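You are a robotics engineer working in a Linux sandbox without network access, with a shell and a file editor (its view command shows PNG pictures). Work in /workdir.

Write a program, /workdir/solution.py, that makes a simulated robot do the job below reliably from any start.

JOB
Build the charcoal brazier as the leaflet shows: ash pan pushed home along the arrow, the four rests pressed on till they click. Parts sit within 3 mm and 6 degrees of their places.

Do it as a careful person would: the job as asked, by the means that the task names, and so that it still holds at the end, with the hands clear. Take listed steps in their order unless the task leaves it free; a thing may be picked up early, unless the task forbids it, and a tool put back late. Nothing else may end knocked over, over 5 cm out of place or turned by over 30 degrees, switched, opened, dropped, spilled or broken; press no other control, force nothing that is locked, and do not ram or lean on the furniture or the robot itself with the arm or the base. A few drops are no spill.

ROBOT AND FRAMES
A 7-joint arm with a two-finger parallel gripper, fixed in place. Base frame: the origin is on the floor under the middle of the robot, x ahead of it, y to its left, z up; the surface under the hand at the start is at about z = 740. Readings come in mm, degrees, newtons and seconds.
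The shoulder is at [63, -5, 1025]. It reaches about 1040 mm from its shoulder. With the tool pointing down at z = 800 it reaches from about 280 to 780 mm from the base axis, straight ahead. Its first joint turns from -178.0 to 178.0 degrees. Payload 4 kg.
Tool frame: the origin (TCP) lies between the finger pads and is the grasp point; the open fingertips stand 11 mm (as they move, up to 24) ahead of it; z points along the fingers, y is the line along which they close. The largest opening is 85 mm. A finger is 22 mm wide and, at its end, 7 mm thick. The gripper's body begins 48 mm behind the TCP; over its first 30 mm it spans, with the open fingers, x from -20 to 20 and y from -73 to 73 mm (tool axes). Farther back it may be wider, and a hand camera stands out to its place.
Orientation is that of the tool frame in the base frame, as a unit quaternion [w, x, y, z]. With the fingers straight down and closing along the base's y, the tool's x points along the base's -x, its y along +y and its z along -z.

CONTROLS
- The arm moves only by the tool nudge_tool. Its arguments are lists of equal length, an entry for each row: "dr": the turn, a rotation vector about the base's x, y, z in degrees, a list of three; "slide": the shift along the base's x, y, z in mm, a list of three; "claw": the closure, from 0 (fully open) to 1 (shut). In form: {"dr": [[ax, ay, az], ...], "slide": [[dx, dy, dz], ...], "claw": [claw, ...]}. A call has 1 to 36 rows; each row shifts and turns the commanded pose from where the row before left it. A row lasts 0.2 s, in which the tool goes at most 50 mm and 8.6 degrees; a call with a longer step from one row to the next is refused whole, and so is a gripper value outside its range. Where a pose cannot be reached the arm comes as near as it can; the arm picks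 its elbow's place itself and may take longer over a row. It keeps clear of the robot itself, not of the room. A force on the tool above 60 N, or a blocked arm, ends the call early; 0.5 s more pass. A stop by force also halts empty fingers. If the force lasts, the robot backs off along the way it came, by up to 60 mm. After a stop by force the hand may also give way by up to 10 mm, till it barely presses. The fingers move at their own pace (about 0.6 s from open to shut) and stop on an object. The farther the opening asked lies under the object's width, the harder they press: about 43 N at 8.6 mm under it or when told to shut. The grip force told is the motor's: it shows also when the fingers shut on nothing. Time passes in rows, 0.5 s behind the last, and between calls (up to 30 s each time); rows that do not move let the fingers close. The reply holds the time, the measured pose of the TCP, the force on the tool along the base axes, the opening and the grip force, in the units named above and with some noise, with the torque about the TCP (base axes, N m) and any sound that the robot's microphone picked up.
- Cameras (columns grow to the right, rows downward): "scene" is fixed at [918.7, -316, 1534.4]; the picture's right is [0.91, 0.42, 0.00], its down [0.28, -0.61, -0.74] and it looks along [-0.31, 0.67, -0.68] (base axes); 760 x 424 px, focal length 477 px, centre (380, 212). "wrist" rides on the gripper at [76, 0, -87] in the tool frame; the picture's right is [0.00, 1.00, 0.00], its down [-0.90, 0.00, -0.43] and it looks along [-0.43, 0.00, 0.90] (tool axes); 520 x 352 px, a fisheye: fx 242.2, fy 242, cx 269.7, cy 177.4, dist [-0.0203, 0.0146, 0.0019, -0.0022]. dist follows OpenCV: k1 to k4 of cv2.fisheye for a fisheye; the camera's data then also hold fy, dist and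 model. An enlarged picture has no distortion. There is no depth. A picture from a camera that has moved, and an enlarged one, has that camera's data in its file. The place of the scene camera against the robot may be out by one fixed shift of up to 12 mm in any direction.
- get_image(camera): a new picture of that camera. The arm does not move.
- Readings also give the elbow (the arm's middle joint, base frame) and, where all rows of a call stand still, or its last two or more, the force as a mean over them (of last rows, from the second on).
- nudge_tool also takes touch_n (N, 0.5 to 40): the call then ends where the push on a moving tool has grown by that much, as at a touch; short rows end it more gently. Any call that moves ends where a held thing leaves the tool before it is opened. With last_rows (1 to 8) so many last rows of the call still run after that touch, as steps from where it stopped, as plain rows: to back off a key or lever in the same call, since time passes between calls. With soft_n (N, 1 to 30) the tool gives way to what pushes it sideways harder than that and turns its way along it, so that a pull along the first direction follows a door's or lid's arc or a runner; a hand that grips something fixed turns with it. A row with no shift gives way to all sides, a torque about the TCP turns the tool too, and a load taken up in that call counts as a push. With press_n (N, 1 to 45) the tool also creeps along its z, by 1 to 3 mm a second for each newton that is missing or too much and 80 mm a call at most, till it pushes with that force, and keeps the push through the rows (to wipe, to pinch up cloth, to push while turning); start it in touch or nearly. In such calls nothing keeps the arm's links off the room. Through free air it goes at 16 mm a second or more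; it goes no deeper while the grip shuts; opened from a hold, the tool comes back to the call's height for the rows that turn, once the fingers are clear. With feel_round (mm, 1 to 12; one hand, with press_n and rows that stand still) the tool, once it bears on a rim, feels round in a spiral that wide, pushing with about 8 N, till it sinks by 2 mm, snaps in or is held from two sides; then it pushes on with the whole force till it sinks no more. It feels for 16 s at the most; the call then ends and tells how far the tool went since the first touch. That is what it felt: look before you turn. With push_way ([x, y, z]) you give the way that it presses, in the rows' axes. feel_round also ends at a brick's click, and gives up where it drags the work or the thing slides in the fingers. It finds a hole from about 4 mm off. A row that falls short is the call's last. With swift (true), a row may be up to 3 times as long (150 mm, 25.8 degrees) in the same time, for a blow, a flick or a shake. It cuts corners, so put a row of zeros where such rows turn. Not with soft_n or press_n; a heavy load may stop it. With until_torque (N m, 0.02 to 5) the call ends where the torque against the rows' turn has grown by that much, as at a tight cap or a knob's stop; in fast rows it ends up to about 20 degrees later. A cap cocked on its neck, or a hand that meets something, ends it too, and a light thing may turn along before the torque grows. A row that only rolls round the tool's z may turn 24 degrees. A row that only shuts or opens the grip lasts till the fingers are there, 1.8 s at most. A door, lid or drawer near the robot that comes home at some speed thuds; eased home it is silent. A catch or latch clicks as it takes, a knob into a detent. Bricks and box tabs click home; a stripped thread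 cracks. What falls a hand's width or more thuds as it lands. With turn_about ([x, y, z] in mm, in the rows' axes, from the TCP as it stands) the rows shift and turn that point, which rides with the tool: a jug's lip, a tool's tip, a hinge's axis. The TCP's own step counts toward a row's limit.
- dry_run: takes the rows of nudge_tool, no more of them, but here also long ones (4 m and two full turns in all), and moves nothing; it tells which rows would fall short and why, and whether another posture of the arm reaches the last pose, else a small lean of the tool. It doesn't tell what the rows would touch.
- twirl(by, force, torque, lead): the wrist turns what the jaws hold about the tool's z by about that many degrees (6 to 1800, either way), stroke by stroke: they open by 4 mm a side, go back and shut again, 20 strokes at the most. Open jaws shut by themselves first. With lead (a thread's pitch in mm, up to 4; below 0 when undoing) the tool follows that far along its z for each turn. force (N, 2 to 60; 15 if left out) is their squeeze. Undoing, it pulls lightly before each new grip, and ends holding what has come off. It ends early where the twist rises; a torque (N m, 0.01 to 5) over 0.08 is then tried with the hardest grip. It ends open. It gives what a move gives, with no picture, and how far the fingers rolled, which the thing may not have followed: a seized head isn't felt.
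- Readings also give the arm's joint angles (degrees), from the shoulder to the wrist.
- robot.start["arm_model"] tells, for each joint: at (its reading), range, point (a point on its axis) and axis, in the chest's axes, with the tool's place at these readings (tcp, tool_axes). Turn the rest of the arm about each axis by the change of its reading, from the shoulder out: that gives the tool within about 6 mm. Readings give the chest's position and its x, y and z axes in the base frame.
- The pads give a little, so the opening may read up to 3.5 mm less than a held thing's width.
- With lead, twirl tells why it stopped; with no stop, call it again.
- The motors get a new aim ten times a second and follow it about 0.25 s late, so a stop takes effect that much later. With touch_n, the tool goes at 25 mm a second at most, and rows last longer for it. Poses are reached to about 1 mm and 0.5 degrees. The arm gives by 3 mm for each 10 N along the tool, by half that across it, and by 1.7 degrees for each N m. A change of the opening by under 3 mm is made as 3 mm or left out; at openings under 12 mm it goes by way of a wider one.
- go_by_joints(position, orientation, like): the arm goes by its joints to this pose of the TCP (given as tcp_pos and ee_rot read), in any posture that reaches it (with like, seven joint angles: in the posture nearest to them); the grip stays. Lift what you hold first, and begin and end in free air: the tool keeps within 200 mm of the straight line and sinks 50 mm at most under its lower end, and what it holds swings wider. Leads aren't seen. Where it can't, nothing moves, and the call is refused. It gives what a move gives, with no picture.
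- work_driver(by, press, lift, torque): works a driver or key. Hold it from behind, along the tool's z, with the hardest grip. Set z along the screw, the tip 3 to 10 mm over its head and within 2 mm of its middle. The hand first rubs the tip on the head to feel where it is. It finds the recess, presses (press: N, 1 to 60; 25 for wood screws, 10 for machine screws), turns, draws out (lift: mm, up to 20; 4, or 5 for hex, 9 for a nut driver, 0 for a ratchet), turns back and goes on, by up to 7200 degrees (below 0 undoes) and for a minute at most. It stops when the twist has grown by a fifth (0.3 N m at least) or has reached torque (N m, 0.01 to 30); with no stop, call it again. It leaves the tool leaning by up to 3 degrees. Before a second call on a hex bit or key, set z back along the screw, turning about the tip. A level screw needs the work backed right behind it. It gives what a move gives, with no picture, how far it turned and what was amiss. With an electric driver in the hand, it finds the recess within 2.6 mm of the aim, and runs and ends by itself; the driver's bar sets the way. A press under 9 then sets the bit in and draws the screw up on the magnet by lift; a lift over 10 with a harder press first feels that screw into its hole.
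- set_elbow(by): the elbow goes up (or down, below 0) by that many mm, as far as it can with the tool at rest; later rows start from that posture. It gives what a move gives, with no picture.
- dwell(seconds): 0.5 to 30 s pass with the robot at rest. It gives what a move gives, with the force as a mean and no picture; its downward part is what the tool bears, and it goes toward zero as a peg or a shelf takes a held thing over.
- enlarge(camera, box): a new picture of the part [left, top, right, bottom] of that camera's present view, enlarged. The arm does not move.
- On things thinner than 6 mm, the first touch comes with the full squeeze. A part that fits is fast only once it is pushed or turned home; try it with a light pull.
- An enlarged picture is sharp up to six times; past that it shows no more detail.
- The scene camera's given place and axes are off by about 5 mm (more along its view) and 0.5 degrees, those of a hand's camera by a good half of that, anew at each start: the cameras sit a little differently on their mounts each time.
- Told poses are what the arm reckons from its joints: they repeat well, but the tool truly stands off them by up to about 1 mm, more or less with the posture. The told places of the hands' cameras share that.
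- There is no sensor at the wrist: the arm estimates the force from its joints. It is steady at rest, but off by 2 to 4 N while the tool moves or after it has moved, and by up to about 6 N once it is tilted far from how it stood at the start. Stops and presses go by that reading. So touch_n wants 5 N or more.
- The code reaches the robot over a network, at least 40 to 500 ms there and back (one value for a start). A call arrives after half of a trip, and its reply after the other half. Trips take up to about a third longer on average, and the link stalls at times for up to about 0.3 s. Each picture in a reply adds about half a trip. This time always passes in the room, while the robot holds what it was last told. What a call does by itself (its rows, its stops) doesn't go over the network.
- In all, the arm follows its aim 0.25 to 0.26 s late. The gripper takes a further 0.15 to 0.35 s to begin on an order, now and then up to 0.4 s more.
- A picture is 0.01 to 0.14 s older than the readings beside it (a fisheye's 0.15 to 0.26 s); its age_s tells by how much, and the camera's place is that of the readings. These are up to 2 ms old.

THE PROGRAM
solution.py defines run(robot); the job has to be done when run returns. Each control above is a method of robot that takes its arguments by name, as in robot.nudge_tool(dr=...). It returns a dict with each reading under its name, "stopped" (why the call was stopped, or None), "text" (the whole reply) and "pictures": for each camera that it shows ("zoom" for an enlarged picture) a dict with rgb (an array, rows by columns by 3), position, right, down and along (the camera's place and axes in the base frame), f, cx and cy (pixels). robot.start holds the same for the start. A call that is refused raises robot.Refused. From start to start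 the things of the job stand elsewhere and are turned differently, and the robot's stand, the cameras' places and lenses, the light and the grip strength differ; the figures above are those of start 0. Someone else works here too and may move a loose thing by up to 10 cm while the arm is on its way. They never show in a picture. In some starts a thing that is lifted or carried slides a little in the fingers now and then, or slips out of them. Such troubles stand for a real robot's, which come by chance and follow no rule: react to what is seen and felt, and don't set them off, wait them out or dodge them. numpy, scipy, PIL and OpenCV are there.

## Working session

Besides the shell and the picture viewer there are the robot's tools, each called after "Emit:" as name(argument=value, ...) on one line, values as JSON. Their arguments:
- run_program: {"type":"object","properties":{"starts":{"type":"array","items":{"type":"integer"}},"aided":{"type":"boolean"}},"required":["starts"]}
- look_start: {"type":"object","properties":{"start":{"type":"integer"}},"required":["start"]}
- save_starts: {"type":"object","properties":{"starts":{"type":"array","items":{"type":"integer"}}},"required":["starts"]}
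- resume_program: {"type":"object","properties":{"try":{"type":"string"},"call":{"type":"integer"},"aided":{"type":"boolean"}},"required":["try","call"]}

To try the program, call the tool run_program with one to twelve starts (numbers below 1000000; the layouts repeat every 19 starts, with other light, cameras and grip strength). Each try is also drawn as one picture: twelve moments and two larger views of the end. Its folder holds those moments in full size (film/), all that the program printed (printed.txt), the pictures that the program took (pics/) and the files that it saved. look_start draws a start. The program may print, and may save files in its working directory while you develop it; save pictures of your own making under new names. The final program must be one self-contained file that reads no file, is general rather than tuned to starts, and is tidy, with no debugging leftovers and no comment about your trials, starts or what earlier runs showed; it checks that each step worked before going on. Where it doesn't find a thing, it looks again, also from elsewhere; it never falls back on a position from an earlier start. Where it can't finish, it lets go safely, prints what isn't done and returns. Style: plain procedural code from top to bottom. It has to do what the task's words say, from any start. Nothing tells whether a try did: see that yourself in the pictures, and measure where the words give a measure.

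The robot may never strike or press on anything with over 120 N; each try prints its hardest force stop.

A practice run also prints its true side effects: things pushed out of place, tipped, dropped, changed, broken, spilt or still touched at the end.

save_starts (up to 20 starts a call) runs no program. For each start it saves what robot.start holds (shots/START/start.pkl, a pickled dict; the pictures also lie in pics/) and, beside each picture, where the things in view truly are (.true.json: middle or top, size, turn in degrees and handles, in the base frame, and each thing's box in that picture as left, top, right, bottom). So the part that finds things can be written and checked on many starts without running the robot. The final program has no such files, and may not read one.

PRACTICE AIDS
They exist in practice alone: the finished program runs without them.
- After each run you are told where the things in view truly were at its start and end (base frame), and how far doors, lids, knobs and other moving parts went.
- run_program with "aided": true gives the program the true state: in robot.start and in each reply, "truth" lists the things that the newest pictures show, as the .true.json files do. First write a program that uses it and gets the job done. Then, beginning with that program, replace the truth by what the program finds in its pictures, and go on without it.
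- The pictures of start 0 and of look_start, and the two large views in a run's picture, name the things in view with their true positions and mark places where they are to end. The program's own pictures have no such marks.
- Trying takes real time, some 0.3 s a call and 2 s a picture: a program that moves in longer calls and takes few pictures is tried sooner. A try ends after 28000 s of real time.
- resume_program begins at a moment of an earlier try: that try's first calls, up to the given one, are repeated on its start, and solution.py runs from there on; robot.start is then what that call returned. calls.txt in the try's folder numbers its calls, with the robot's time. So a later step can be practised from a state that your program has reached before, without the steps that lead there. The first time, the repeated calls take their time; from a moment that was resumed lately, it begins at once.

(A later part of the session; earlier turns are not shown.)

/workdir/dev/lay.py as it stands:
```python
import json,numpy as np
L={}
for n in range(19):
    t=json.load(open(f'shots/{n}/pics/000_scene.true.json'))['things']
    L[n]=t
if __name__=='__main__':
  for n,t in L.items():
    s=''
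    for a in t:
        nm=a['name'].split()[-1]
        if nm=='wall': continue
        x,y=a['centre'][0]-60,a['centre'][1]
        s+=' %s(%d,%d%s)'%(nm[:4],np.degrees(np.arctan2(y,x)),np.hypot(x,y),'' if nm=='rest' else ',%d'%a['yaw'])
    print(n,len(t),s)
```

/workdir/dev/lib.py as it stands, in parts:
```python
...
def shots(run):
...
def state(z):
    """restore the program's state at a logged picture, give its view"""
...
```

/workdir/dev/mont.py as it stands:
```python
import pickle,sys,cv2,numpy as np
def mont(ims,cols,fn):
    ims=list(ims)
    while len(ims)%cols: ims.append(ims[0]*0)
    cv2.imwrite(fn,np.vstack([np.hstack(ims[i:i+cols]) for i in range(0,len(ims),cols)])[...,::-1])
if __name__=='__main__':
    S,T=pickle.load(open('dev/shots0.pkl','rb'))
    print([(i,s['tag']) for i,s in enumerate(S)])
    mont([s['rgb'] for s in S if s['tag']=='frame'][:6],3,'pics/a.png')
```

```bash
cd /workdir; cat dev/p7*.py; cat dev/lib.py; cat dev/mock.py; cat dev/t_pan.py
```

```text
# ---------------------------------------------------------------- taking, holding and letting go

def grasp(thing, grip):
    """Closes the fingers on a thing. Tells whether it has: it may have been moved since it was seen."""
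    jaws(grip.opening)
    travel(raised(thing.pose @ grip.pose, 50))
    before = thing.pose
    view = picture(put(thing.pose, 1.3 * SHAPES["rack" if thing.state == "racked" else thing.kind].bounds))
    if thing.state == "loose" and not spot(thing, [view], surroundings(thing, 30)):
        seek(thing)
        return False
    if thing.state != "loose" and not confirm(thing, view):
        raise Trouble(f"the {thing.kind} is not where it was left")
    distance, angle = apart(before, thing.pose)
    if distance > 10 or angle > 8:
        return False
    goal = thing.pose @ grip.pose
    aim(raised(goal, 40))
    if feel(goal) > 3:
        raise Trouble(f"the fingers met something beside the {thing.kind}")
    jaws(0)
    if not grip.width - min(3.5, 0.6 * grip.width) < S.gap < grip.width + 3:
        raise Trouble(f"the fingers have not closed on the {thing.kind}")
    S.held, S.grip, S.width, S.opening = thing, inv(grip.pose), S.gap, grip.opening
    return True


def gauge():
    """Measures how the held part sits in the fingers."""
    m, T = SHAPES[S.held.kind], S.tool @ S.grip
    view = picture(put(T, m.bounds))
    slight, far = (2, 0.7, 2, 1, 2.5, 1), (5, 1, 6, 3, 9, 3)
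    results = [fit(m, T, [view], spread, axes=S.tool) for spread in (slight, far)]
    T, share = results[results[1][1] > results[0][1] + 0.1]
    if share < 0.3:
        raise Trouble(f"the {S.held.kind} has slid too far in the fingers")
    S.grip = inv(S.tool) @ T


def let_go():
    """Opens the fingers and takes them up and off what they held."""
    S.held = None
    jaws(S.opening)
    move([tucked(raised(S.tool, 55))], 80)


def set_down(goal):
    """Lowers the held thing to a pose on the table or in the rack, and lets go of it."""
    thing = S.held
    travel(raised(goal, 30) @ inv(S.grip))
    if feel(raised(goal, -1) @ inv(S.grip)) > 12:
        raise Trouble(f"something is under the {thing.kind}")
    set_pose(thing, goal)
    thing.state = "loose" if thing.state == "astray" else thing.state
    let_go()


def shift(thing, plan):
    """Moves a thing to another place on the table, once the plan's way is free."""
    if make_room(plan) or not grasp(thing, plan.grip):
        return
    if plan.grip.lifts:
        move([raised(S.tool, 30)], 60)
        gauge()
        set_down(plan.way[0])
    else:
        stopped = follow([P @ plan.grip.pose for P in plan.way[::-1]], 25, touch_n=28)
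        set_pose(thing, flat(*(S.tool @ S.grip)[:2, 3], TABLE, yaw_of(S.tool @ S.grip)))
        let_go()
        seek(thing)
        if stopped:
            raise Trouble(f"the {thing.kind} does not slide")


def make_room(plan):
    """Sets aside a thing that is in the way of a plan. Tells whether there was one."""
    if not plan.blockers:
        return False
    thing = plan.blockers[0]
    sweep = plan.sweep + [(SHAPES["pan"], [S.frame.pose @ P for P in PAN_WAY])] * (len(plan.sweep) == 2)
    review(thing.pose[:3, 3], thing)
    aside = plan_elsewhere(thing, lambda T: not any(touching(SHAPES[thing.kind], T, m, P, 38) for m, poses in sweep for P in poses))
    if aside.blockers:
        raise Trouble(f"the {thing.kind} can't be set aside")
    shift(thing, aside)
    return True


# ---------------------------------------------------------------- putting parts on the frame

def lookout(top):
    """A tool pose near top from which the brazier shows well past the held part."""
    m = brazier()
    points = put(S.frame.pose, m.points[::4])
    options = []
    for d in [np.zeros(3)] + [r * heading(a) for r in (90, 170) for a in range(0, 360, 45)]:
        T = tucked(shifted(top, d))
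        shown = share_in_view(points, T, [(m, S.frame.pose), (SHAPES[S.held.kind], T @ S.grip)])
        options.append((min(shown, 0.25) - np.linalg.norm(d) / 2500, T))
    return max(options, key=lambda option: option[0])[1]


def measure_frame():
    view = picture(put(S.frame.pose, brazier().bounds))
    if not confirm(S.frame, view):
        seek(S.frame)
        raise Trouble("the frame was not where it had been")


def line_up(place):
    """Brings the held part over a place on the frame, measuring both. Gives the tool's pose with the part there."""
    travel(lookout(overhead(S.frame.pose @ place @ inv(S.grip))))
    measure_frame()
    travel(overhead(S.frame.pose @ place @ inv(S.grip)))
    gauge()
    goal = S.frame.pose @ place @ inv(S.grip)
    if strain([goal]) == np.inf or in_the_way(hand_shape(round(S.gap)), [goal], others(), 0):
        raise Trouble(f"the {S.held.kind} sits badly in the fingers")
    aim(tucked(overhead(goal)))
    return goal


def lower_in(site):
    """Lowers a panel, the bowl, the grate or the griddle into its place. Tells whether it went all the way."""
    goal = line_up(site)
    return feel(raised(goal, -1.5)) < 6


def press_on(site):
    """Presses a rest on its pin. Tells whether it clicked."""
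    goal = line_up(site)
    if feel(raised(goal, 5), 10) > 4:
        return False
    S.clicked = False
    feel(raised(goal, -12), 30, 15)
    follow([raised(S.tool, 1)], 20)
    return S.clicked


def slide_in(site):
    """Slides the pan through the front till the fingers are near it. Tells whether it got so far."""
    if feel(line_up(PAN_WAY[0])) > 3:
        raise Trouble("something is in the pan's way")
    measure_frame()
    gauge()
    first, last = (S.frame.pose @ P @ inv(S.grip) for P in (PAN_WAY[0], PAN_WAY[-1]))
    aim(first)
    if feel(last, 9) > 4:
        move([first], 60)
        return False
    feel(raised(last, -3.5))
    return True


def push_home(pan, site):
    """Pushes the pan by its knob along the arrow."""
    push = next((P for P in PUSHES if push_fits(P, S.frame.pose, others(pan))), None)
    if push is None:
        raise Trouble("the pan's knob can't be reached")
    out = (inv(S.frame.pose) @ pan.pose)[1, 3] - site[1, 3]
    start, end = (S.frame.pose @ site @ flat(0, y, 0) @ push for y in (out - 9, 1.5))
    jaws(0)
    travel(raised(start, 40))
    if feel(start) > 3:
        raise Trouble("something is behind the pan's knob")
    feel(end, 10)
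    move([S.tool @ inv(push) @ flat(0, -12, 0) @ push], 40)
    pan.pose = S.frame.pose @ site


def sits(part, site):
    """Looks at a part that was put on the frame, and tells whether it is at its site."""
    view = look_from_above(put(S.frame.pose, 0.5 * site[:3, 3]), 150, 330)
    if not confirm(S.frame, view):
        seek(S.frame)
        raise Trouble("the frame has moved")
    spread = (2, 2, 1.5, 1, 1, 2 * bool(PERIOD[part.kind]))
    T, share = fit(SHAPES[part.kind], part.pose, [view], spread, blinds=blinds(part))
    if share > 0.35:
        part.pose = T
    distance, angle = apart(S.frame.pose @ site, T)
    return share > 0.35 and distance < 3 and angle < 5


def fetch(kind, site):
    """Takes the handiest part of a kind. Gives its site, or None if something else had to be done first."""
    sites = alike(kind, site)
    ways = [way_to(kind, s, S.frame.pose) for s in sites]

    def effort(part, T):
        plan = best_plan(part, T, ways)
        return plan.cost if plan else np.inf

    def handy(T):
        plan = best_plan(part, shifted(T, 10 * heading(bearing(T[:3, 3] - SHOULDER))), ways)
        return plan and not plan.blockers

    part = min((t for t in S.things if t.kind == kind and t.state != "built"),
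               key=lambda t: (t.state != "astray", effort(t, t.pose)))
    if kind == "pan":
        review(put(S.frame.pose, PAN_WAY[0][:3, 3]))
    if part.state == "loose":
        review(part.pose[:3, 3], part)
    plan = best_plan(part, part.pose, ways)
    if not plan:
        shift(part, plan_elsewhere(part, handy))
    elif not make_room(plan) and grasp(part, plan.grip):
        move([raised(S.tool, 30)], 60)
        gauge()
        return next(s for s, way in zip(sites, ways) if way is plan.way)
    return None


def install(kind, site):
    """One attempt at a step of the leaflet, or at what has to come first. Tells whether the step is done."""
    if not built() and not workable(S.frame.pose):
        review(S.frame.pose[:3, 3], S.frame)
        shift(S.frame, plan_frame())
        return False
    part = next((t for t in S.things if t.kind == "pan" == kind and t.state == "astray"), None)
    if not part:
        site = fetch(kind, site)
        if site is None:
            return False
        seat = {"pan": slide_in, "rest": press_on}.get(kind, lower_in)
        if not any(seat(site) for _ in range(3)):
            raise Trouble(f"the {kind} does not go into its place")
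        part = S.held
        part.pose, part.state = S.tool @ S.grip if kind == "pan" else S.frame.pose @ site, "astray"
        let_go()
    if kind == "pan":
        push_home(part, site)
    if sits(part, site):
        part.state, part.site, part.pose = "built", site, S.frame.pose @ site
    return part.state == "built"


def recover():
    """Puts back what is held, and takes the open hand up."""
    if S.held:
        set_down(S.held.pose)
    elif S.gap < S.opening - 4:
        jaws(S.opening)
    rise()


def persist(step, *arguments):
    """Repeats a step till it is done, recovering from trouble on the way."""
    troubles = []
    for _ in range(14):
        try:
            if troubles and troubles[-1]:
                recover()
            if step(*arguments):
                return
            troubles.append(None)
        except (Trouble, S.robot.Refused) as trouble:
            print("Trying again:", trouble)
            troubles.append(trouble)
            if sum(map(bool, troubles)) == 6:
                raise
    raise Trouble("it did not work out")


def run(robot):
    S.robot, S.claw, S.opening, S.clicked = robot, 1.0, 30, False
    S.things, S.frame, S.rack, S.held = [], None, None, None
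    note(robot.start)
    S.lens = robot.start["pictures"]["wrist"]
    S.home, S.mount = S.tool, mount_of(S.lens, S.tool)
    try:
        take_stock()
        for kind, site in STEPS:
            persist(install, kind, site)
        print("The brazier is built.")
    except (Trouble, robot.Refused) as trouble:
        print(f"Stopped: {trouble}. Not done:", ", ".join(kind for kind, _ in STEPS[len(built()):]))
    try:
        recover()
    except (Trouble, robot.Refused) as trouble:
        print("The hand could not be taken clear:", trouble)
import pickle,glob,sys,time,json
src=''.join(open(f).read() for f in sorted(glob.glob('/workdir/dev/p[0-9]_*.py')))
exec(compile(src,'SRC','exec'))
sys.path.insert(0,'/workdir/dev')
from mont import mont
np.set_printoptions(precision=2,suppress=True,linewidth=200)
FINGER_SOLIDS=9
SURVEYS=sorted(glob.glob('/workdir/runs/01[12]_start*/survey.pkl'),key=lambda f:int(f.split('start')[1].split('/')[0]))
def load(f):
    n=int(f.split('start')[1].split('/')[0]); shots=pickle.load(open(f,'rb')); S.mount=mount_of(shots[0],shots[0]['tool']); V=[]; truth=[]
    for z in shots:
        S.tool=z['tool']; S.gap=z['gap']; v=view_of(z); v.rgb=z['rgb']; V.append(v)
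        for t in z['truth']:
            if not any(np.linalg.norm(np.subtract(t['centre'],u['centre']))<5 for u in truth): truth.append(t)
    T={}
    for t in truth: T.setdefault(t['name'].split()[-1],[]).append(flat(*t['centre'][:2],740,t['yaw']))
    p=np.mean([t[:3,3] for t in T['front']+T['wall']],0); T['rack']=[flat(*p,yaw_of(T['front'][0]))]
    return n,V,T
def draw(m,T,v,blinds=(),im=None):
    im=v.rgb.copy() if im is None else im
    P,pull,prof=edge_profiles(m,T,v,blinds,3)
    if len(P):
        o,w=nearest_edges(prof)
        for q,oo,ww in zip(project(v,P)[0],o,w): cv2.circle(im,tuple((q*16).astype(int)),12,(0,255,0) if ww>.3 and abs(oo)<1 else (255,0,255),-1,cv2.LINE_AA,4)
    return im
def err(P,G,k): 
    D=inv(G)@P; return np.r_[P[:3,3]-G[:3,3],wrap(yaw_of(D),PERIOD[k] or 1e-3)]
def shots(run):
    Z=pickle.load(open(glob.glob('/workdir/runs/%s/shots.pkl'%run)[0],'rb'))
    if 'mount' not in Z[0]:
        S.mount=mount_of(Z[0],Z[0]['tool'])
        for z in Z: z['mount']=S.mount
        V=[state(z) for z in Z[5:8]]; T=Z[8]['things'][0][2]
        T,_=fit(SHAPES['frame'],T,V,(3,3,0,0,0,2),trim=(3.5,3.5,3.5,.3,.3,.3)); T,sh=fit(SHAPES['frame'],T,V,(1,1,0,0,0,.5),trim=(1,1,1,.2,.2,.2))
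        print('recal',run,T[:2,3],sh,S.mount[:3,3])
        for z in Z: z['mount']=S.mount
    return Z
def state(z):
    """restore the program's state at a logged picture, give its view"""
    z=dict(z,rgb=cv2.imdecode(z['rgb'],1)); S.tool,S.gap,S.mount,S.grip=z['tool'],z['gap'],z['mount'],z['grip']; S.things=[]; S.held=S.frame=S.rack=None
    for k,st,T,site in z['things']:
        t=add_thing(k,T,st); t.site=site
        if k=='frame': S.frame=t
        if k=='rack': S.rack=t
    if z['held']: S.held=min((t for t in S.things if t.kind==z['held'] and t.state!='built'),key=lambda t:np.linalg.norm((t.pose-S.tool@S.grip)[:2,3]))
    v=view_of(z); v.rgb=z['rgb']; v.truth=z['truth']; return v
_s=pickle.load(open('/workdir/shots/0/start.pkl','rb')); S.clicked=False; note(_s); S.lens=_s['pictures']['wrist']
def tru(v,kind,near):
    return min((a for a in v.truth if a['name'].split()[-1]==kind),key=lambda a:np.linalg.norm(np.subtract(a['centre'],near[:3])))
def crop(im,v,p,half,K):
    u=project(v,np.array(p,float))[0]; h=half*v.f/project(v,np.array(p,float))[1]; s=K/(2*h)
    return cv2.warpAffine(im,np.array([[s,0,K/2-s*u[0]],[0,s,K/2-s*u[1]]]),(K,K),flags=cv2.INTER_CUBIC),(lambda q:(q-u)*s+K/2)
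def overlay(m,T,v,half,K=520,blinds=(),c=None):
    im,f=crop(v.rgb,v,put(T,m.points.mean(0) if c is None else c),half,K); P,pull,prof=edge_profiles(m,T,v,blinds,3)
    if len(P):
        o,w=nearest_edges(prof)
        for q,oo,ww in zip(f(project(v,P)[0]),o,w): cv2.circle(im,tuple((q*16).astype(int)),20,(0,255,0) if ww>.3 and abs(oo)<1 else (255,0,255),-1,cv2.LINE_AA,4)
    return im
exec(open('/workdir/dev/lib.py').read())
from lay import L
import traceback
class Refused(Exception): pass
VERB=len(sys.argv)>2
def j7_of(T): return wrap(bearing(T[:, 1]) + 90 - bearing(T[:3, 3] - WRIST * T[:3, 2] - SHOULDER))
class Mock:
    Refused=Refused
    def __init__(s,n):
        s.start=pickle.load(open(f'shots/{n}/start.pkl','rb')); note0(s.start); s.T=S.tool; s.gap=85; s.t=0; s.j7=s.start['joint angles'][6]; s.width=0; s.warn={}; s.calls=0
    def w(s,k):
        k=(S.step,k); s.warn[k]=s.warn.get(k,0)+1
    def nudge_tool(s,dr,slide,claw,touch_n=None):
        assert 1<=len(dr)<=36,len(dr); s.calls+=1
        if claw[0]<1: s.gap=85*(1-claw[0])
        else: s.gap=s.width
        for a,d in zip(dr,slide):
            assert np.linalg.norm(a)<8.6 and np.linalg.norm(d)<50
            T=pose(turn=a)@s.T; T[:3,3]=s.T[:3,3]+d; s.T=T; s.t+=.2
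            s.j7+=wrap(j7_of(T)-s.j7)
            if abs(s.j7)>174: s.w('j7')
            x=T[:3,3]-WRIST*T[:3,2]-SHOULDER
            if stretch(T)==np.inf and not REACH<np.linalg.norm(x)<REACH+6: s.w('reach %s'%(np.round([np.linalg.norm(x),*polar(T)[1:3]],-1)))
            H=hand_shape(round(s.gap))
            for t in in_the_way(H,[T],others(),0):
                if not (S.step=='rest' and S.target.kind=='rest' and t.kind in('bowl','wall','front','frame') and T[2,3]<740+112+27) and not (s.width and t is S.target) and not (S.step=='pan' and t.kind=='pan') and not (S.held is S.frame and t.state=='built'): s.w('hand-'+t.kind)
            if put(T,H.skin)[:,2].min()<TABLE: s.w('hand-table')
            if S.held:
                for t in in_the_way(SHAPES[S.held.kind],[T@S.grip],others(),0):
                    if not ((touch_n or np.hypot(*d[:2])<3) and (t.state in('built','fixed') or t is S.frame)): s.w('held-'+t.kind)
        s.t+=.8
        q=Rotation.from_matrix(s.T[:3,:3]).as_quat()
        return {'tcp_pos':s.T[:3,3].copy(),'ee_rot':[q[3],*q[:3]],'finger_gap':s.gap,'joint angles':[0]*6+[s.j7],'stopped':None,'heard':'snap','contact_force':[0,0,0]}
def note0(r): S.clicked=False; note(r)
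def picture(points): S.pics+=1; return None
def confirm(t,v): return True
def spot(t,v,a): return True
def gauge(): S.pics+=1
def sits(part,site):
    look_from_above(put(S.frame.pose, 0.5 * site[:3, 3]), 150, 330); return True
def take_stock():
    side=np.sign(S.reply["joint angles"][6]) or 1
    tr={}
    for a in L[N]: tr.setdefault(a['name'].split()[-1],[]).append(flat(*a['centre'][:2],740,a['yaw']))
    import os
    tr['leaflet']=[T for k,T in pickle.load(open(f'dev/stock_{N}.pkl','rb')) if k=='leaflet'] if os.path.exists(f'dev/stock_{N}.pkl') else [flat(900,480,740,-45)]
    survey(90*side,0)
    S.frame=add_thing('frame',tr['frame'][0],'loose'); side=np.sign(S.reply["joint angles"][6]) or 1
    for twist, height in ((115, 300), (0, 350), (-115, 300)): look_from_above(S.frame.pose[:3, 3], 140, height, twist * side)
    for k in ["bowl","griddle","pan","grate","rest","leaflet"]:
        for T in tr[k]: add_thing(k,T,'fixed' if k=='leaflet' else 'loose')
    p=np.mean([t[:3,3] for t in tr['front']+tr['wall']],0); R=flat(*p,yaw_of(tr['front'][0])); S.rack=add_thing('rack',R,'fixed')
    for slot in SLOTS: add_thing('front' if np.linalg.norm((R@slot)[:2,3]-tr['front'][0][:2,3])<15 else 'wall',R@slot,'racked').site=slot
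    S.table = ConvexHull(np.vstack([footprint(t.kind, t.pose) for t in S.things])).equations
    assert len(S.things)==15,len(S.things)
    if 'MOVE' in globals(): MOVE()
_grasp,_install,_shift,_jaws=grasp,install,shift,jaws
def grasp(t,g):
    S.target=t; S.pending=g.width; S.log.append('%s%s'%(t.kind[:4],'/%d'%g.lean if g.lean else ''))
    return _grasp(t,g)
def jaws(g):
    S.robot.width=S.pending if g==0 else 0
    if g==0: S.pending=0
    _jaws(g)
def install(k,s): S.step=k; return _install(k,s)
def shift(t,p):
    if not p.blockers: S.log.append('[%s %s %.0f %.0f°]'%('lift' if p.grip.lifts else 'SLIDE',t.kind,*apart(t.pose,p.way[0])))
    return _shift(t,p)
if __name__=='__main__':
  for N in eval(sys.argv[1]):
    S.pics=0; S.step='-'; S.log=[]; S.target=None; S.pending=0; t0=time.time(); R=Mock(N)
    try: run(R)
    except Exception: traceback.print_exc()
    print('L',N,'robot %.0fs calls %d pics %d cpu %.0fs'%(R.t,R.calls,S.pics,time.time()-t0),' '.join(S.log),R.warn or '',flush=True)
exec(open('/workdir/dev/lib.py').read())
def variant(inner,near,floor,plate=(-51.7,-49),far=76.5):
    m=shape()
    for z in (0,24):
        add_line(m,[(-44,-48,z),(-44,far,z),(44,far,z),(44,-48,z)]+[(-44,-48,z)]*near)
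    if inner: add_line(m,[(-41.4,-45.4,24),(-41.4,far-2.6,24),(41.4,far-2.6,24),(41.4,-45.4,24)]+[(-41.4,-45.4,24)]*near)
    if floor:
        add_loop(m,rect((-41.4,41.4),(-45.4,far-2.6),2.6))
        for xs,ys in (((-44,-41.4),(-48,far)),((41.4,44),(-48,far)),((-44,44),(far-2.6,far)),((-44,44),(-48,-45.4))): add_solid(m,box(xs,ys,(0,24)))
        add_solid(m,box((-44,44),(-48,far),(0,2.6)))
    else: add_solid(m,box((-44,44),(-48,far),(0,24)))
    add_slab(m, (-53, 53), plate, (0, 35))
    for x in (-53, 53): add_line(m, [(x, plate[0], 0), (x, plate[0], 35)])
    add_rod(m, (0, -62, 19), (0, -74, 19), 12)
    add_ring(m, (0, -76.5, 19), 11, 1)
    return m
cases=[]
for run in ('013_start8','013_start4'):
    Z=shots(run); F=None
    for i,z in enumerate(Z):
        a=[a for a in z['truth'] if 'pan' in a['name']]
        if not a or i<8 or z['held']=='pan': continue
        v=state(z); a=a[0]; T=flat(*a['centre'][:2],a['foot_top_z'][0],a['yaw']); uv=project(v,put(T,SHAPES['pan'].bounds))[0]
        if (uv<0).any() or (uv>520).any(): continue
        if any(t.kind=='bowl' and t.state!='loose' for t in S.things) or z['held']=='bowl': continue
        cases.append((z,T,a['foot_top_z'][0]>745))
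print(len(cases))
for f in SURVEYS[:10]:
    n,V,T=load(f); P=T['frame'][0]
    P,_=fit(SHAPES['frame'],P,V[5:],(3,3,0,0,0,2),trim=(3.5,3.5,3.5,.3,.3,.3))
    for v in V[5:]:
        uv=project(v,put(T['pan'][0],SHAPES['pan'].bounds))[0]
        if (uv>0).all() and (uv<520).all(): cases.append(((v,S.mount),T['pan'][0],False))
print(len(cases))
for args in [(1,1,0),(0,1,0),(0,0,0),(1,0,0),(0,0,1),(1,0,1),(1,0,0,(-52,-49)),(0,0,0,(-52,-49)),(1,0,0,(-51.2,-48.2)),(0,0,0,(-51.2,-48.2))]:
    m=variant(*args); E=[]; I=[]
    for z,T,inside in cases:
        if isinstance(z,tuple): v,S.mount=z; b=[]
        else: v=state(z); b=blinds(*[t for t in S.things if t.kind=='pan'])
        U,sh=fit(m,T@flat(1,-1,0,1),[v],(3,3,0,0,0,2),blinds=b); (I if inside else E).append([*(inv(T)@U)[:2,3],sh])
    E=np.array(E); print(args,'mean',E.mean(0),'sd',E.std(0),'inside',np.array(I).round(1).tolist())
```

```bash
cd /workdir; ls runs; ls runs/013_start8; cut -c1-200 runs/013_start8/log.txt | sed -n 1,175p
```

```text
002_start0
003_start2
004_start2
005_start0
006_start8
007_start8
008_start4
009_start19
009_start24
010_start19
010_start24
011_start20
011_start28
012_start19
012_start21
012_start22
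012_start23
012_start24
012_start26
012_start29
012_start30
012_start31
012_start32
012_start33
012_start34
013_start4
013_start8
014_start8
calls.txt
film
film.png
log.txt
pics
printed.txt
shots.pkl
solution.py
   31   take_stock 
        frame [ 33.9 547.8] err [ 0.8  2.4 -2. ] yaw -0.3 truetilt 0 esttilt 0.0
        bowl [ 61.1 660.4] err [ 1.1  2.2 -0. ] yaw 0.3 truetilt 0 esttilt 0.0
        griddle [  1.1 741. ] err [-0.1  0.7 -0.4] yaw -0.2 truetilt 0 esttilt 0.0
        pan [  8.1 489.5] err [0.5 3.6 0.5] yaw 0.2 truetilt 0 esttilt 0.0
        rack [ 62.9 404.1] -
        wall [ 60.6 461.6] err [-0.6  1.3  0. ] yaw 0.2 truetilt 2 esttilt 0.0
        wall [ 62.1 423.2] err [-0.8  0.9  0. ] yaw 0.2 truetilt 2 esttilt 0.0
        wall [ 63.8 385.1] err [2.  3.6 0. ] yaw 0.2 truetilt 2 esttilt 0.0
        front [ 65.9 347.4] err [1.8 4.2 0. ] yaw 0.2 truetilt 2 esttilt 0.0
        grate [ -4.7 548.9] err [ 1.1  2.4 -0. ] yaw -0.1 truetilt 0 esttilt 0.0
        rest [-14.1 605.7] err [ 0.5  2.4 -1. ] yaw 0.0 truetilt 0 esttilt 0.0
        rest [ 26.5 400.9] err [ 0.6  3.1 -1. ] yaw -0.0 truetilt 0 esttilt 0.0
        rest [ 50.  608.1] err [ 1.2  2.6 -1. ] yaw -0.0 truetilt 0 esttilt 0.0
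        rest [ 84.4 543.3] err [ 0.1  3.7 -1. ] yaw -0.0 truetilt 0 esttilt 0.0
        leaflet [ 22.4 874.2] err [ 2.   2.8 -0.5] yaw -0.3 truetilt 0 esttilt 0.0 trim [-0.  -2.6 -0.7  0.2 -0.3 -0.1]
   31 install ======== wall #16
   54   confirm wall True pic8 share [0.66, 0.78, 0.95] err [2. 3. 0.] yaw -0.2 truetilt 2 esttilt 0.0
   57   aim calls 3 left 0.53 0.13
   57     #24 rows 9 tcp [230.4 345.2 830.5] F [-0.7 -0.5  0.2] gap 22.1 touch 13.0  
   59   feel short -1.5
   61   grasp wall True gap 1.9 lean 0 j7 77
   62   gauge pic9 share [0.91, 0.87] moved [-0.9  1.3  2.5  0.6  0.3  0.2] err [ 0.2  1.4 -3.4] yaw -0.4 truetilt 0 esttilt 0.8
   62 line_up #27
   67   confirm frame True pic10 share [0.91] err [ 0.8  2.4 -2. ] yaw -0.2 truetilt 0 esttilt 0.0
   68   gauge pic11 share [0.93, 0.89] moved [-0.4 -0.1  2.1 -0.1 -0.  -0. ] err [ 1.   0.9 -5.4] yaw 0.1 truetilt 1 esttilt 0.4
   71   aim calls 3 left 0.47 0.34
   71     #36 rows 26 tcp [561.4 362.1 844.6] F [ 1.4 -3.9 -0.7] gap 2.6 touch 13.0  
   77   feel short -0.5
   83   confirm frame True pic12 share [0.96] err [ 1.2  2.1 -2. ] yaw -0.3 truetilt 0 esttilt 0.0
   83   sits True pic12 share [0.98] off [ 0.5 -0.   1.8  0.  -0.  -0. ] | err [-0.6  2.7  1.8] yaw -0.3 truetilt 0 esttilt 0.0
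   83 install ======== wall #41
   88   confirm wall True pic13 share [0.95] err [-0.7  0.5  0. ] yaw -0.1 truetilt 2 esttilt 0.0
   91   aim calls 3 left 0.69 0.26
   91     #49 rows 9 tcp [258.3 374.5 831.5] F [ 0.9 -0.9  1.7] gap 22.1 touch 13.0  
   93   feel short -0.5
   94   grasp wall True gap 1.9 lean 0 j7 79
   96   gauge pic14 share [0.9, 0.95] moved [ 0.5  1.   2.8  0.5 -1.4  0.2] err [-0.3  1.6 -3.1] yaw 0.0 truetilt 0 esttilt 1.6
   96 line_up #52
  101   confirm frame True pic15 share [0.92] err [ 0.4  2.5 -2. ] yaw -0.3 truetilt 0 esttilt 0.0
  102   gauge pic16 share [0.68, 0.65] moved [ 0.7 -0.6  0.4 -0.9  1.4 -0. ] err [ 2.2  1.3 -3.8] yaw 0.4 truetilt 2 esttilt 1.6
  105   aim calls 3 left 0.82 0.17
  105     #61 rows 26 tcp [457.5 352.9 843.7] F [ 2.9 -4.1  0.8] gap 1.9 touch 13.0  
  111   feel short 0.0
  117   confirm frame True pic17 share [0.95] err [ 0.8  2.4 -2. ] yaw -0.4 truetilt 0 esttilt 0.0
  117   sits True pic17 share [1.0] off [-0.3  0.3  0.1  0.   0.   0. ] | err [0.3 2.  0.1] yaw -0.4 truetilt 0 esttilt 0.0
  117 install ======== wall #66
  122   confirm wall True pic18 share [0.94] err [-0.6  0.3  0. ] yaw -0.1 truetilt 2 esttilt 0.0
  125   aim calls 3 left 1.04 0.37
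  125     #74 rows 9 tcp [285.4 399.9 830.9] F [ 0.8 -1.5  0.9] gap 22.1 touch 13.0  
  128   feel short -1.1
  129   grasp wall True gap 1.9 lean 0 j7 79
  130   gauge pic19 share [0.93, 0.95] moved [-0.7  1.3  1.7  0.5  0.2  0.2] err [ 0.7  1.3 -1.7] yaw -0.6 truetilt 0 esttilt 0.7
  130 line_up #77
  136   confirm frame True pic20 share [0.88] err [ 0.9  2.7 -2. ] yaw -0.1 truetilt 0 esttilt 0.0
  137   gauge pic21 share [0.63, 0.62] moved [ 0.1 -1.   0.  -1.   0.4 -0.1] err [ 1.4  0.3 -2.4] yaw -0.1 truetilt 1 esttilt 1.2
  140   aim calls 3 left 1.36 0.56
  140     #86 rows 26 tcp [572.9 256.6 841.7] F [ 1.4 -3.5  1.6] gap 1.9 touch 13.0  
  146   feel short -0.5
  151   confirm frame True pic22 share [0.94] err [ 0.5  2.6 -2. ] yaw -0.3 truetilt 0 esttilt 0.0
  151   sits True pic22 share [1.0] off [ 0.5  0.2  0.1 -0.2 -0.  -0.1] | err [-0.1  1.6  0.1] yaw -0.4 truetilt 0 esttilt 0.2
  151 install ======== front #91
  156   confirm front True pic23 share [0.98] err [ 1.5  3.7 -0. ] yaw -0.2 truetilt 2 esttilt 0.0
  159   aim calls 3 left 0.54 0.33
  159     #99 rows 8 tcp [200.9 316.8 831. ] F [ 0.1 -1.5  0.9] gap 22.1 touch 13.0  
  161   feel short -1.0
  163   grasp front True gap 1.9 lean 0 j7 73
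  164   gauge pic24 share [0.84, 0.87] moved [ 0.4  1.1  2.5  0.8 -1.  -0.1] err [-0.4  1.6 -3.3] yaw -0.1 truetilt 0 esttilt 1.5
  164 line_up #102
  169   confirm frame True pic25 share [0.91] err [ 0.7  1.8 -2. ] yaw -0.4 truetilt 0 esttilt 0.0
  170   gauge pic26 share [0.85, 0.86] moved [ 1.   0.2  1.4 -0.5 -0.9  0.1] err [-0.   1.6 -4.2] yaw -0.4 truetilt 1 esttilt 1.1
  173   aim calls 3 left 0.98 0.29
  173     #111 rows 26 tcp [466.  246.6 844.7] F [-3.5 -0.1  1.6] gap 1.9 touch 13.0  
  178   feel short 0.4
  184   confirm frame True pic27 share [0.88] err [ 1.5  2.6 -2. ] yaw -0.4 truetilt 0 esttilt 0.0
  184   sits True pic27 share [0.91] off [0.2 0.5 0.4 0.2 0.1 0. ] | err [0.5 2.4 0.4] yaw -0.3 truetilt 0 esttilt 0.2
  184 install ======== pan #116
  186   confirm frame True pic28 share [0.84] err [ 1.2  2.8 -2. ] yaw -0.3 truetilt 0 esttilt 0.0
  186   confirm rest True pic28 share [0.91] err [ 0.8  2.7 -1. ] yaw -0.0 truetilt 0 esttilt 0.0
  189   confirm pan True pic29 share [0.66] err [2.7 5.3 0.5] yaw 0.1 truetilt 0 esttilt 0.0
  189   confirm grate True pic29 share [0.94] err [ 0.5  2.9 -0. ] yaw 0.2 truetilt 0 esttilt 0.0
  189   confirm rest True pic29 share [0.82] err [-0.5  2.4 -1. ] yaw -0.0 truetilt 0 esttilt 0.0
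  189   confirm rest True pic29 share [0.77] err [ 1.9  3.  -1. ] yaw -0.0 truetilt 0 esttilt 0.0
  191   confirm frame True pic30 share [0.85] err [ 1.   2.9 -2. ] yaw -0.4 truetilt 0 esttilt 0.0
  191   confirm rest True pic30 share [0.94] err [ 0.9  2.8 -1. ] yaw -0.0 truetilt 0 esttilt 0.0
  191 shift rest lifts=True 200mm 0deg blockers []
  200   spot rest False pic31 share [0.05] err [ 0.9  2.8 -1. ] yaw -0.0 truetilt 0 esttilt 0.0
  200 seek #126
  204   spot rest True pic32 share [0.87] err [ 1.4  3.1 -1. ] yaw -0.0 truetilt 0 esttilt 0.0
  204   grasp rest False gap 44.2 lean 0 j7 -2
  204 install ======== pan #129
  205   confirm pan True pic33 share [0.72] err [2.2 5.6 0.5] yaw -0.1 truetilt 0 esttilt 0.0
  205   confirm rest True pic33 share [0.87] err [ 1.3  3.  -1. ] yaw -0.0 truetilt 0 esttilt 0.0
  207   confirm frame True pic34 share [0.78] err [ 1.5  3.8 -2. ] yaw -0.3 truetilt 0 esttilt 0.0
  207   confirm pan True pic34 share [0.64] err [3.2 5.7 0.5] yaw 0.0 truetilt 0 esttilt 0.0
  207   confirm grate True pic34 share [0.92] err [ 1.  3. -0.] yaw 0.0 truetilt 0 esttilt 0.0
  207   confirm rest True pic34 share [0.84] err [ 0.3  2.  -1. ] yaw -0.0 truetilt 0 esttilt 0.0
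  207   confirm rest True pic34 share [0.55] err [ 5.7  4.9 -1. ] yaw -0.0 truetilt 0 esttilt 0.0
  210   confirm pan True pic35 share [0.74] err [1.4 5.4 0.5] yaw -0.2 truetilt 0 esttilt 0.0
  210   confirm rest True pic35 share [0.45] err [ 7.4  5.3 -1. ] yaw -0.0 truetilt 0 esttilt 0.0
  210 shift rest lifts=True 175mm 0deg blockers []
  216   spot rest True pic36 share [0.28] err [ 3.6  1.6 -1. ] yaw -0.0 truetilt 0 esttilt 0.0
  218   aim calls 3 left 0.69 0.42
  218     #143 rows 9 tcp [421.3 177.1 766.2] F [ 1.9 -0.9  0. ] gap 44.2 touch 13.0  
  221   feel short -0.3
  223   grasp rest True gap 25.6 lean 0 j7 -20
  224   gauge pic37 share [0.12, 0.27] moved [0. 0. 0. 0. 0. 0.] err [ 2.6 -1.5 -1.7] yaw -0.0 truetilt 0 esttilt 0.0
  224 !! shift #146 the rest has slid too far in the fingers
  224 recover #146
  224 set_down #146
  229     #150 rows 7 tcp [422.3 177.7 766.3] F [ 0.  -1.6  1.2] gap 25.6 touch 13.0  
  231   feel short 0.8
  236 install ======== pan #153
  238   confirm frame True pic38 share [0.86] err [ 1.1  2.4 -2. ] yaw -0.4 truetilt 0 esttilt 0.0
  238   confirm pan True pic38 share [0.74] err [1.8 4.  0.5] yaw -0.3 truetilt 0 esttilt 0.0
  238   confirm rest True pic38 share [0.91] err [-0.   1.6 -1. ] yaw -0.0 truetilt 0 esttilt 0.0
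  240   confirm pan True pic39 share [0.6] err [2.9 5.3 0.5] yaw -0.1 truetilt 0 esttilt 0.0
  240   confirm grate True pic39 share [0.9] err [ 0.9  2.7 -0. ] yaw 0.2 truetilt 0 esttilt 0.0
  240   confirm rest True pic39 share [0.68] err [ 2.3  2.7 -1. ] yaw -0.0 truetilt 0 esttilt 0.0
  243   confirm frame True pic40 share [0.86] err [ 1.1  2.7 -2. ] yaw -0.4 truetilt 0 esttilt 0.0
  243   confirm pan True pic40 share [0.74] err [1.8 4.8 0.5] yaw -0.2 truetilt 0 esttilt 0.0
  243   confirm rest True pic40 share [0.88] err [ 0.2  2.3 -1. ] yaw -0.0 truetilt 0 esttilt 0.0
  243 shift rest lifts=True 200mm 0deg blockers []
  248   spot rest True pic41 share [0.46] err [-0.2  2.2 -1. ] yaw -0.0 truetilt 0 esttilt 0.0
  250   aim calls 3 left 0.39 0.23
  250     #167 rows 9 tcp [420.1 181.6 766.5] F [ 0.7 -1.7  0.4] gap 44.2 touch 13.0  
  253   feel short -0.0
  254   grasp rest True gap 25.3 lean 0 j7 -0
  256   gauge pic42 share [0.15, 0.7] moved [-2.3 -2.3  2.1 -0.1  1.4  0.4] err [-1.8  2.6 -3.2] yaw -0.0 truetilt 0 esttilt 1.2
  256 set_down #170
  262     #174 rows 7 tcp [622.1 178.9 767.4] F [ 0.7 -1.5 -0.2] gap 25.3 touch 13.0  
  264   feel short -0.1
  267 install ======== pan #176
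  271   confirm pan True pic43 share [0.71] err [2.4 5.  0.5] yaw -0.3 truetilt 0 esttilt 0.0
  274   confirm frame True pic44 share [0.77] err [ 1.5  3.5 -2. ] yaw -0.2 truetilt 0 esttilt 0.0
  274   confirm pan True pic44 share [0.62] err [3.2 5.4 0.5] yaw 0.0 truetilt 0 esttilt 0.0
  274   confirm grate True pic44 share [0.92] err [ 1.3  3.  -0. ] yaw 0.2 truetilt 0 esttilt 0.0
  274   confirm rest True pic44 share [0.86] err [ 0.4  2.1 -1. ] yaw -0.0 truetilt 0 esttilt 0.0
  274   confirm rest True pic44 share [0.79] err [ 1.   2.4 -1. ] yaw -0.0 truetilt 0 esttilt 0.0
  279   spot pan True pic45 share [0.77, 0.59] err [-0.1  2.9  0.5] yaw -0.2 truetilt 0 esttilt 0.0
  282   aim calls 3 left 0.39 0.41
  282     #189 rows 9 tcp [496.2  78.6 771.8] F [ 0.9 -2.   0.8] gap 22.1 touch 13.0  
  285   feel short 0.0
  286   grasp pan True gap 2.9 lean 8 j7 71
  287   gauge pic46 share [0.86, 0.86] moved [-0.4 -1.8 -0.4  0.9 -0.4  0.3] err [0.8 2.7 0.2] yaw -0.4 truetilt 1 esttilt 1.2
  287 line_up #192
  291   confirm frame True pic47 share [0.86] err [ 0.3  2.6 -2. ] yaw -0.2 truetilt 0 esttilt 0.0
  294   gauge pic48 share [0.81, 0.81] moved [-0.3  0.  -0.1  0.   0.2 -0. ] err [-0.4  2.1  0.2] yaw -0.2 truetilt 1 esttilt 0.1
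  296   aim calls 3 left 0.68 0.07
  296     #201 rows 26 tcp [362.6 190.4 792.8] F [-0.6 -0.8  0.1] gap 2.9 touch 13.0  
  302   feel short 0.4
  302   confirm frame True pic49 share [0.61] err [-0.1  1.9 -2. ] yaw -0.4 truetilt 0 esttilt 0.0
  302   gauge pic50 share [0.83, 0.83] moved [-0.2 -0.1 -0.6  0.   0.   0. ] err [-0.5  2.8  0.3] yaw -0.1 truetilt 1 esttilt 0.2
  305   aim calls 3 left 1.19 0.28
  305     #207 rows 17 tcp [415.4 254.1 792. ] F [-0.1 -2.4 -1.8] gap 2.9 touch 9  
  309   feel short 0.3
  309     #208 rows 1 tcp [417.4 254.1 789.4] F [ 0.  -0.9  0.7] gap 2.9 touch 13.0  
  310   feel short 0.9
  313 push_home #210
  319     #215 rows 8 tcp [398.4 168.2 796.3] F [ 0.6 -3.1  1.6] gap 0.0 touch 13.0  
  321   feel short 0.1
  321     #216 rows 13 tcp [436.3 213.5 796.3] F [-1.9 -6.5  0.7] gap 0.0 touch 10  
  325   feel short 2.2
  330   confirm frame True pic51 share [0.89] err [ 0.9  2.8 -2. ] yaw -0.3 truetilt 0 esttilt 0.0
  330   sits False pic51 share [0.68] off [ 1.3 -3.1 -1.1 -0.2  0.1 -0.2] | err [-0.7  0.9 -0.6] yaw 0.5 truetilt 0 esttilt 0.2
  330 install ======== pan #220
  330 push_home #220
  335     #224 rows 9 tcp [430.  206.4 796.9] F [ 0.4 -1.3  0.6] gap 0.0 touch 13.0  
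  338   feel short 0.7
  338     #225 rows 3 tcp [436.1 213.6 796.3] F [-1.4 -6.1  1.8] gap 0.0 touch 10  
  339   feel short 3.5
  344   confirm frame True pic52 share [0.9] err [ 0.9  2.9 -2. ] yaw -0.3 truetilt 0 esttilt 0.0
  344   sits True pic52 share [0.72] off [ 1.2  2.1 -1.1 -0.6 -0.  -0.3] | err [ 2.7  5.3 -0.6] yaw 0.3 truetilt 0 esttilt 0.6
  344 install ======== bowl #229
  347   confirm bowl True pic53 share [0.85] err [ 0.8  2.8 -0. ] yaw 0.0 truetilt 0 esttilt 0.0
```

```bash
cd /workdir; cut -c1-200 runs/013_start8/log.txt | sed -n 176,300p | grep -v "aim calls"
```

```text
  347   confirm rest True pic53 share [0.86] err [ 0.7  2.5 -1. ] yaw 0.0 truetilt 0 esttilt 0.0
  352   spot bowl True pic54 share [0.7] err [ 0.8  1.5 -0. ] yaw 0.1 truetilt 0 esttilt 0.0
  355     #239 rows 9 tcp [311.1 525.1 816.8] F [ 0.5 -1.1  1.3] gap 24.0 touch 13.0  
  357   feel short -1.2
  359   grasp bowl True gap 3.8 lean 0 j7 70
  360   gauge pic55 share [0.74, 0.74] moved [-1.1  1.6  0.8  0.7  0.5  0.2] err [ 0.6  1.3 -0.7] yaw -0.1 truetilt 1 esttilt 1.3
  360 line_up #242
  365   confirm frame True pic56 share [0.62] err [ 0.7  3.2 -2. ] yaw -0.1 truetilt 0 esttilt 0.0
  368   gauge pic57 share [0.73, 0.45] moved [ 0.9 -2.7 -0.8  0.4  0.2 -0.1] err [-0.4  2.1 -0.6] yaw -0.2 truetilt 0 esttilt 0.6
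  371     #251 rows 18 tcp [450.  360.8 878.2] F [-0.4 -3.2  1.4] gap 3.8 touch 13.0  
  375   feel short 1.7
  380   confirm frame True pic58 share [0.66] err [ 0.4  2.2 -2. ] yaw -0.3 truetilt 0 esttilt 0.0
  380   sits True pic58 share [0.85] off [-0.   1.3 -0.6  0.2  0.  -0. ] | err [ 0.1  2.1 -1.6] yaw -0.3 truetilt 0 esttilt 0.2
  380 install ======== grate #255
  383   confirm grate True pic59 share [0.96] err [ 0.8  2.5 -0. ] yaw 0.3 truetilt 0 esttilt 0.0
  383   confirm rest True pic59 share [0.93] err [-0.2  2.5 -1. ] yaw 0.0 truetilt 0 esttilt 0.0
  383   confirm rest True pic59 share [0.7] err [ 1.1  1.8 -1. ] yaw -0.0 truetilt 0 esttilt 0.0
  388   spot grate True pic60 share [0.64] err [ 0.1  2.5 -0. ] yaw 0.2 truetilt 0 esttilt 0.0
  391     #265 rows 9 tcp [605.  -44.7 771.3] F [ 0.6 -1.   1.9] gap 38.1 touch 13.0  
  394   feel short -1.4
  395   grasp grate True gap 16.0 lean 0 j7 33
  396   gauge pic61 share [0.72, 0.71] moved [-0.2 -1.8  1.7  0.7  0.7  0. ] err [-0.6  2.2 -1. ] yaw 0.3 truetilt 0 esttilt 1.1
  396 line_up #268
  401   confirm frame True pic62 share [0.77] err [ 1.1  3.2 -2. ] yaw -0.3 truetilt 0 esttilt 0.0
  403   gauge pic63 share [0.74, 0.73] moved [ 1.1 -0.4 -0.2  0.  -0.  -0.1] err [-0.2  2.1 -1. ] yaw -0.4 truetilt 1 esttilt 0.3
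  406     #277 rows 18 tcp [515.7 304.5 837.2] F [ 1.2 -0.9  1.6] gap 16.0 touch 13.0  
  410   feel short 1.5
  416   confirm frame True pic64 share [0.73] err [ 1.   3.4 -2. ] yaw -0.3 truetilt 0 esttilt 0.0
  416   sits True pic64 share [0.94] off [-0.8 -1.5 -0.3 -0.  -0.2  0.1] | err [-0.3  2.  -1.3] yaw -0.2 truetilt 0 esttilt 0.2
  416 install ======== rest #282
  419   confirm rest True pic65 share [0.65] err [ 0.8  6.5 -1. ] yaw -0.0 truetilt 0 esttilt 0.0
  426   spot rest True pic66 share [0.39] err [-0.   2.3 -1. ] yaw 0.0 truetilt 0 esttilt 0.0
  428     #292 rows 8 tcp [113.1 539.6 766.5] F [-0.4 -1.3  0.7] gap 44.2 touch 13.0  
  431   feel short -0.0
  432   grasp rest True gap 25.6 lean 0 j7 -5
  433   gauge pic67 share [0.75, 0.24] moved [-2.7 -0.8  1.7 -0.1  1.2 -0.4] err [-1.1 -0.2 -3.2] yaw 0.0 truetilt 0 esttilt 1.1
  433 line_up #295
  440   confirm frame True pic68 share [0.52] err [ 2.   2.4 -2. ] yaw -0.2 truetilt 0 esttilt 0.0
  441   gauge pic69 share [0.76, 0.41] moved [ 0.1 -0.6 -0.2 -0.  -0.7 -0.2] err [-1.   0.4 -2.8] yaw 0.0 truetilt 2 esttilt 0.9
  444     #304 rows 7 tcp [624.2 315.9 892. ] F [ 0.7 -2.  -0.3] gap 25.6 touch 10 stopped in row 7: the force on the tool changed by as much as was asked; the commanded pose now lies on the row's lin
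  446   feel short 7.0
  446 line_up #304
  448   confirm frame True pic70 share [0.57] err [ 3.5  3.  -2. ] yaw -0.4 truetilt 0 esttilt 0.0
  450   gauge pic71 share [0.76, 0.28] moved [ 0.6 -0.6 -0.1  0.1 -0.1 -0.1] err [-1.4  0.5 -3. ] yaw -0.0 truetilt 1 esttilt 0.3
  453     #313 rows 7 tcp [625.5 314.7 892.2] F [ 0.1 -2.3  2.1] gap 25.6 touch 10 stopped in row 7: the force on the tool changed by as much as was asked; the commanded pose now lies on the row's lin
  455   feel short 7.3
  455 line_up #313
  457   confirm frame True pic72 share [0.57] err [ 3.4  3.2 -2. ] yaw -0.4 truetilt 0 esttilt 0.0
  459   gauge pic73 share [0.8, 0.78] moved [-0.1  0.1 -0.1  0.1 -0.  -0.4] err [-1.5  1.1 -3.1] yaw -0.0 truetilt 1 esttilt 0.3
  461     #322 rows 7 tcp [626.4 315.3 892.3] F [ 0.1 -1.7  0.4] gap 25.6 touch 10 stopped in row 7: the force on the tool changed by as much as was asked; the commanded pose now lies on the row's lin
  464   feel short 7.5
  464 !! install #322 the rest does not go into its place
  464 recover #322
  464 set_down #322
  471     #326 rows 7 tcp [116.8 540.8 767.6] F [ 0.3 -1.8 -0.5] gap 25.3 touch 13.0  
  473   feel short 0.8
  478 install ======== rest #329
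  480   confirm rest True pic74 share [0.67] err [ 0.2  5.  -1. ] yaw 0.0 truetilt 0 esttilt 0.0
  485   spot rest True pic75 share [0.61] err [-0.1  1.3 -1. ] yaw -0.0 truetilt 0 esttilt 0.0
  488     #339 rows 8 tcp [114.3 540.2 766.4] F [ 1.7 -1.2  0.7] gap 44.2 touch 13.0  
  490   feel short -0.1
  492   grasp rest True gap 25.3 lean 0 j7 -16
  493   gauge pic76 share [0.72, 0.74] moved [-2.  -1.2  1.7 -0.3  1.7 -0.1] err [-1.   0.3 -3.4] yaw -0.0 truetilt 0 esttilt 1.4
  493 line_up #342
  499   confirm frame True pic77 share [0.54] err [ 3.7  3.7 -2. ] yaw 0.0 truetilt 0 esttilt 0.0
  501   gauge pic78 share [0.75, 0.72] moved [ 0.7 -0.7 -0.4  0.1 -0.6  0.1] err [-1.2  0.4 -3.1] yaw -0.0 truetilt 1 esttilt 0.5
  504     #351 rows 7 tcp [625.1 316.3 892.4] F [-0.2 -2.4  1.3] gap 25.3 touch 10 stopped in row 7: the force on the tool changed by as much as was asked; the commanded pose now lies on the row's lin
  506   feel short 7.6
  506 line_up #351
  508   confirm frame True pic79 share [0.52] err [ 1.8  2.8 -2. ] yaw -0.1 truetilt 0 esttilt 0.0
  510   gauge pic80 share [0.75, 0.74] moved [ 0.4  0.5 -0.3 -0.3 -0.3  0.1] err [-1.3  0.6 -2.9] yaw -0.0 truetilt 1 esttilt 0.4
  513     #360 rows 7 tcp [623.  314.7 892.4] F [ 1.1 -1.3  0.2] gap 25.3 touch 10 stopped in row 7: the force on the tool changed by as much as was asked; the commanded pose now lies on the row's lin
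  515   feel short 7.9
  515 line_up #360
  517   confirm frame True pic81 share [0.54] err [ 2.8  2.7 -2. ] yaw -0.2 truetilt 0 esttilt 0.0
  519   gauge pic82 share [0.75, 0.74] moved [-0.1 -0.6 -0.6  0.4 -0.   0.1] err [-1.  -0.3 -2.7] yaw -0.0 truetilt 1 esttilt 0.3
  522     #369 rows 7 tcp [625.5 314.  892.4] F [-0.9 -2.1  1.9] gap 25.3 touch 10 stopped in row 7: the force on the tool changed by as much as was asked; the commanded pose now lies on the row's lin
  524   feel short 8.5
  524 !! install #369 the rest does not go into its place
  524 recover #369
  524 set_down #369
  531     #373 rows 7 tcp [116.8 540.4 766.8] F [-0.2 -1.9  2.1] gap 25.3 touch 13.0  
  533   feel short 0.9
  538 install ======== rest #376
  540   confirm rest True pic83 share [0.56] err [-3.  2. -1.] yaw -0.0 truetilt 0 esttilt 0.0
  545   spot rest True pic84 share [0.55] err [ 0.2  1.2 -1. ] yaw 0.0 truetilt 0 esttilt 0.0
  548     #386 rows 8 tcp [115.8 541.4 767.2] F [ 0.4 -1.2  0.6] gap 44.2 touch 13.0  
  550   feel short 0.6
  552   grasp rest True gap 25.3 lean 0 j7 -19
  553   gauge pic85 share [0.73, 0.71] moved [-2.1 -1.1  3.1 -0.2  1.4 -0. ] err [-0.9  0.4 -3.5] yaw -0.0 truetilt 0 esttilt 1.7
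  553 line_up #389
  559   confirm frame True pic86 share [0.52] err [ 1.6  3.  -2. ] yaw -0.2 truetilt 0 esttilt 0.0
  561   gauge pic87 share [0.75, 0.77] moved [ 0.3 -1.  -1.   0.   0.1  0.1] err [-1.5  0.7 -2.9] yaw 0.0 truetilt 1 esttilt 0.1
  564     #398 rows 7 tcp [623.8 315.2 892.9] F [-0.6 -2.3  0.1] gap 25.3 touch 10 stopped in row 7: the force on the tool changed by as much as was asked; the commanded pose now lies on the row's lin
  566   feel short 7.3
  566 line_up #398
  568   confirm frame True pic88 share [0.55] err [ 3.6  2.6 -2. ] yaw -0.2 truetilt 0 esttilt 0.0
  570   gauge pic89 share [0.79, 0.79] moved [ 0.1  0.2 -0.3 -0.1 -0.5  0.1] err [-1.6  0.3 -3. ] yaw -0.0 truetilt 2 esttilt 1.0
  572     #407 rows 7 tcp [625.5 314.9 893. ] F [ 0.4 -1.6  0.9] gap 25.3 touch 10 stopped in row 7: the force on the tool changed by as much as was asked; the commanded pose now lies on the row's lin
  575   feel short 7.7
  575 line_up #407
  577   confirm frame True pic90 share [0.57] err [ 3.5  3.7 -2. ] yaw -0.1 truetilt 0 esttilt 0.0
  578   gauge pic91 share [0.78, 0.44] moved [-0.1 -0.3  0.8  0.1 -0.2  0.1] err [-1.6  0.3 -3.3] yaw 0.0 truetilt 1 esttilt 0.5
  581     #416 rows 7 tcp [626.5 315.3 893. ] F [-0.2 -1.6  1. ] gap 25.3 touch 10 stopped in row 7: the force on the tool changed by as much as was asked; the commanded pose now lies on the row's lin
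  584   feel short 7.0
  584 !! install #416 the rest does not go into its place
  584 recover #416
  584 set_down #416
  590     #420 rows 7 tcp [118.4 541.6 767.6] F [-0.4 -2.2 -1. ] gap 25.3 touch 13.0  
```

```bash
cd /workdir; export OMP_NUM_THREADS=1 OPENBLAS_NUM_THREADS=1; cat dev/mont.py; cat > /tmp/v.py <<'E'
exec(open('/workdir/dev/lib.py').read())
Z=shots('013_start8')
ims=[]
for i in (64,67,68,69,70,71):
    v=state(Z[i]); ims.append(v.rgb)
im=np.vstack([np.hstack(ims[:3]),np.hstack(ims[3:])])
cv2.imwrite('/tmp/a.png',im[...,::-1])
E
python /tmp/v.py
```

```text
import pickle,sys,cv2,numpy as np
def mont(ims,cols,fn):
    ims=list(ims)
    while len(ims)%cols: ims.append(ims[0]*0)
    cv2.imwrite(fn,np.vstack([np.hstack(ims[i:i+cols]) for i in range(0,len(ims),cols)])[...,::-1])
if __name__=='__main__':
    S,T=pickle.load(open('dev/shots0.pkl','rb'))
    print([(i,s['tag']) for i,s in enumerate(S)])
    mont([s['rgb'] for s in S if s['tag']=='frame'][:6],3,'pics/a.png')
recal 013_start8 [514.36 303.15] 0.9532248973846436 [ 80.21   0.3  -85.82]
```

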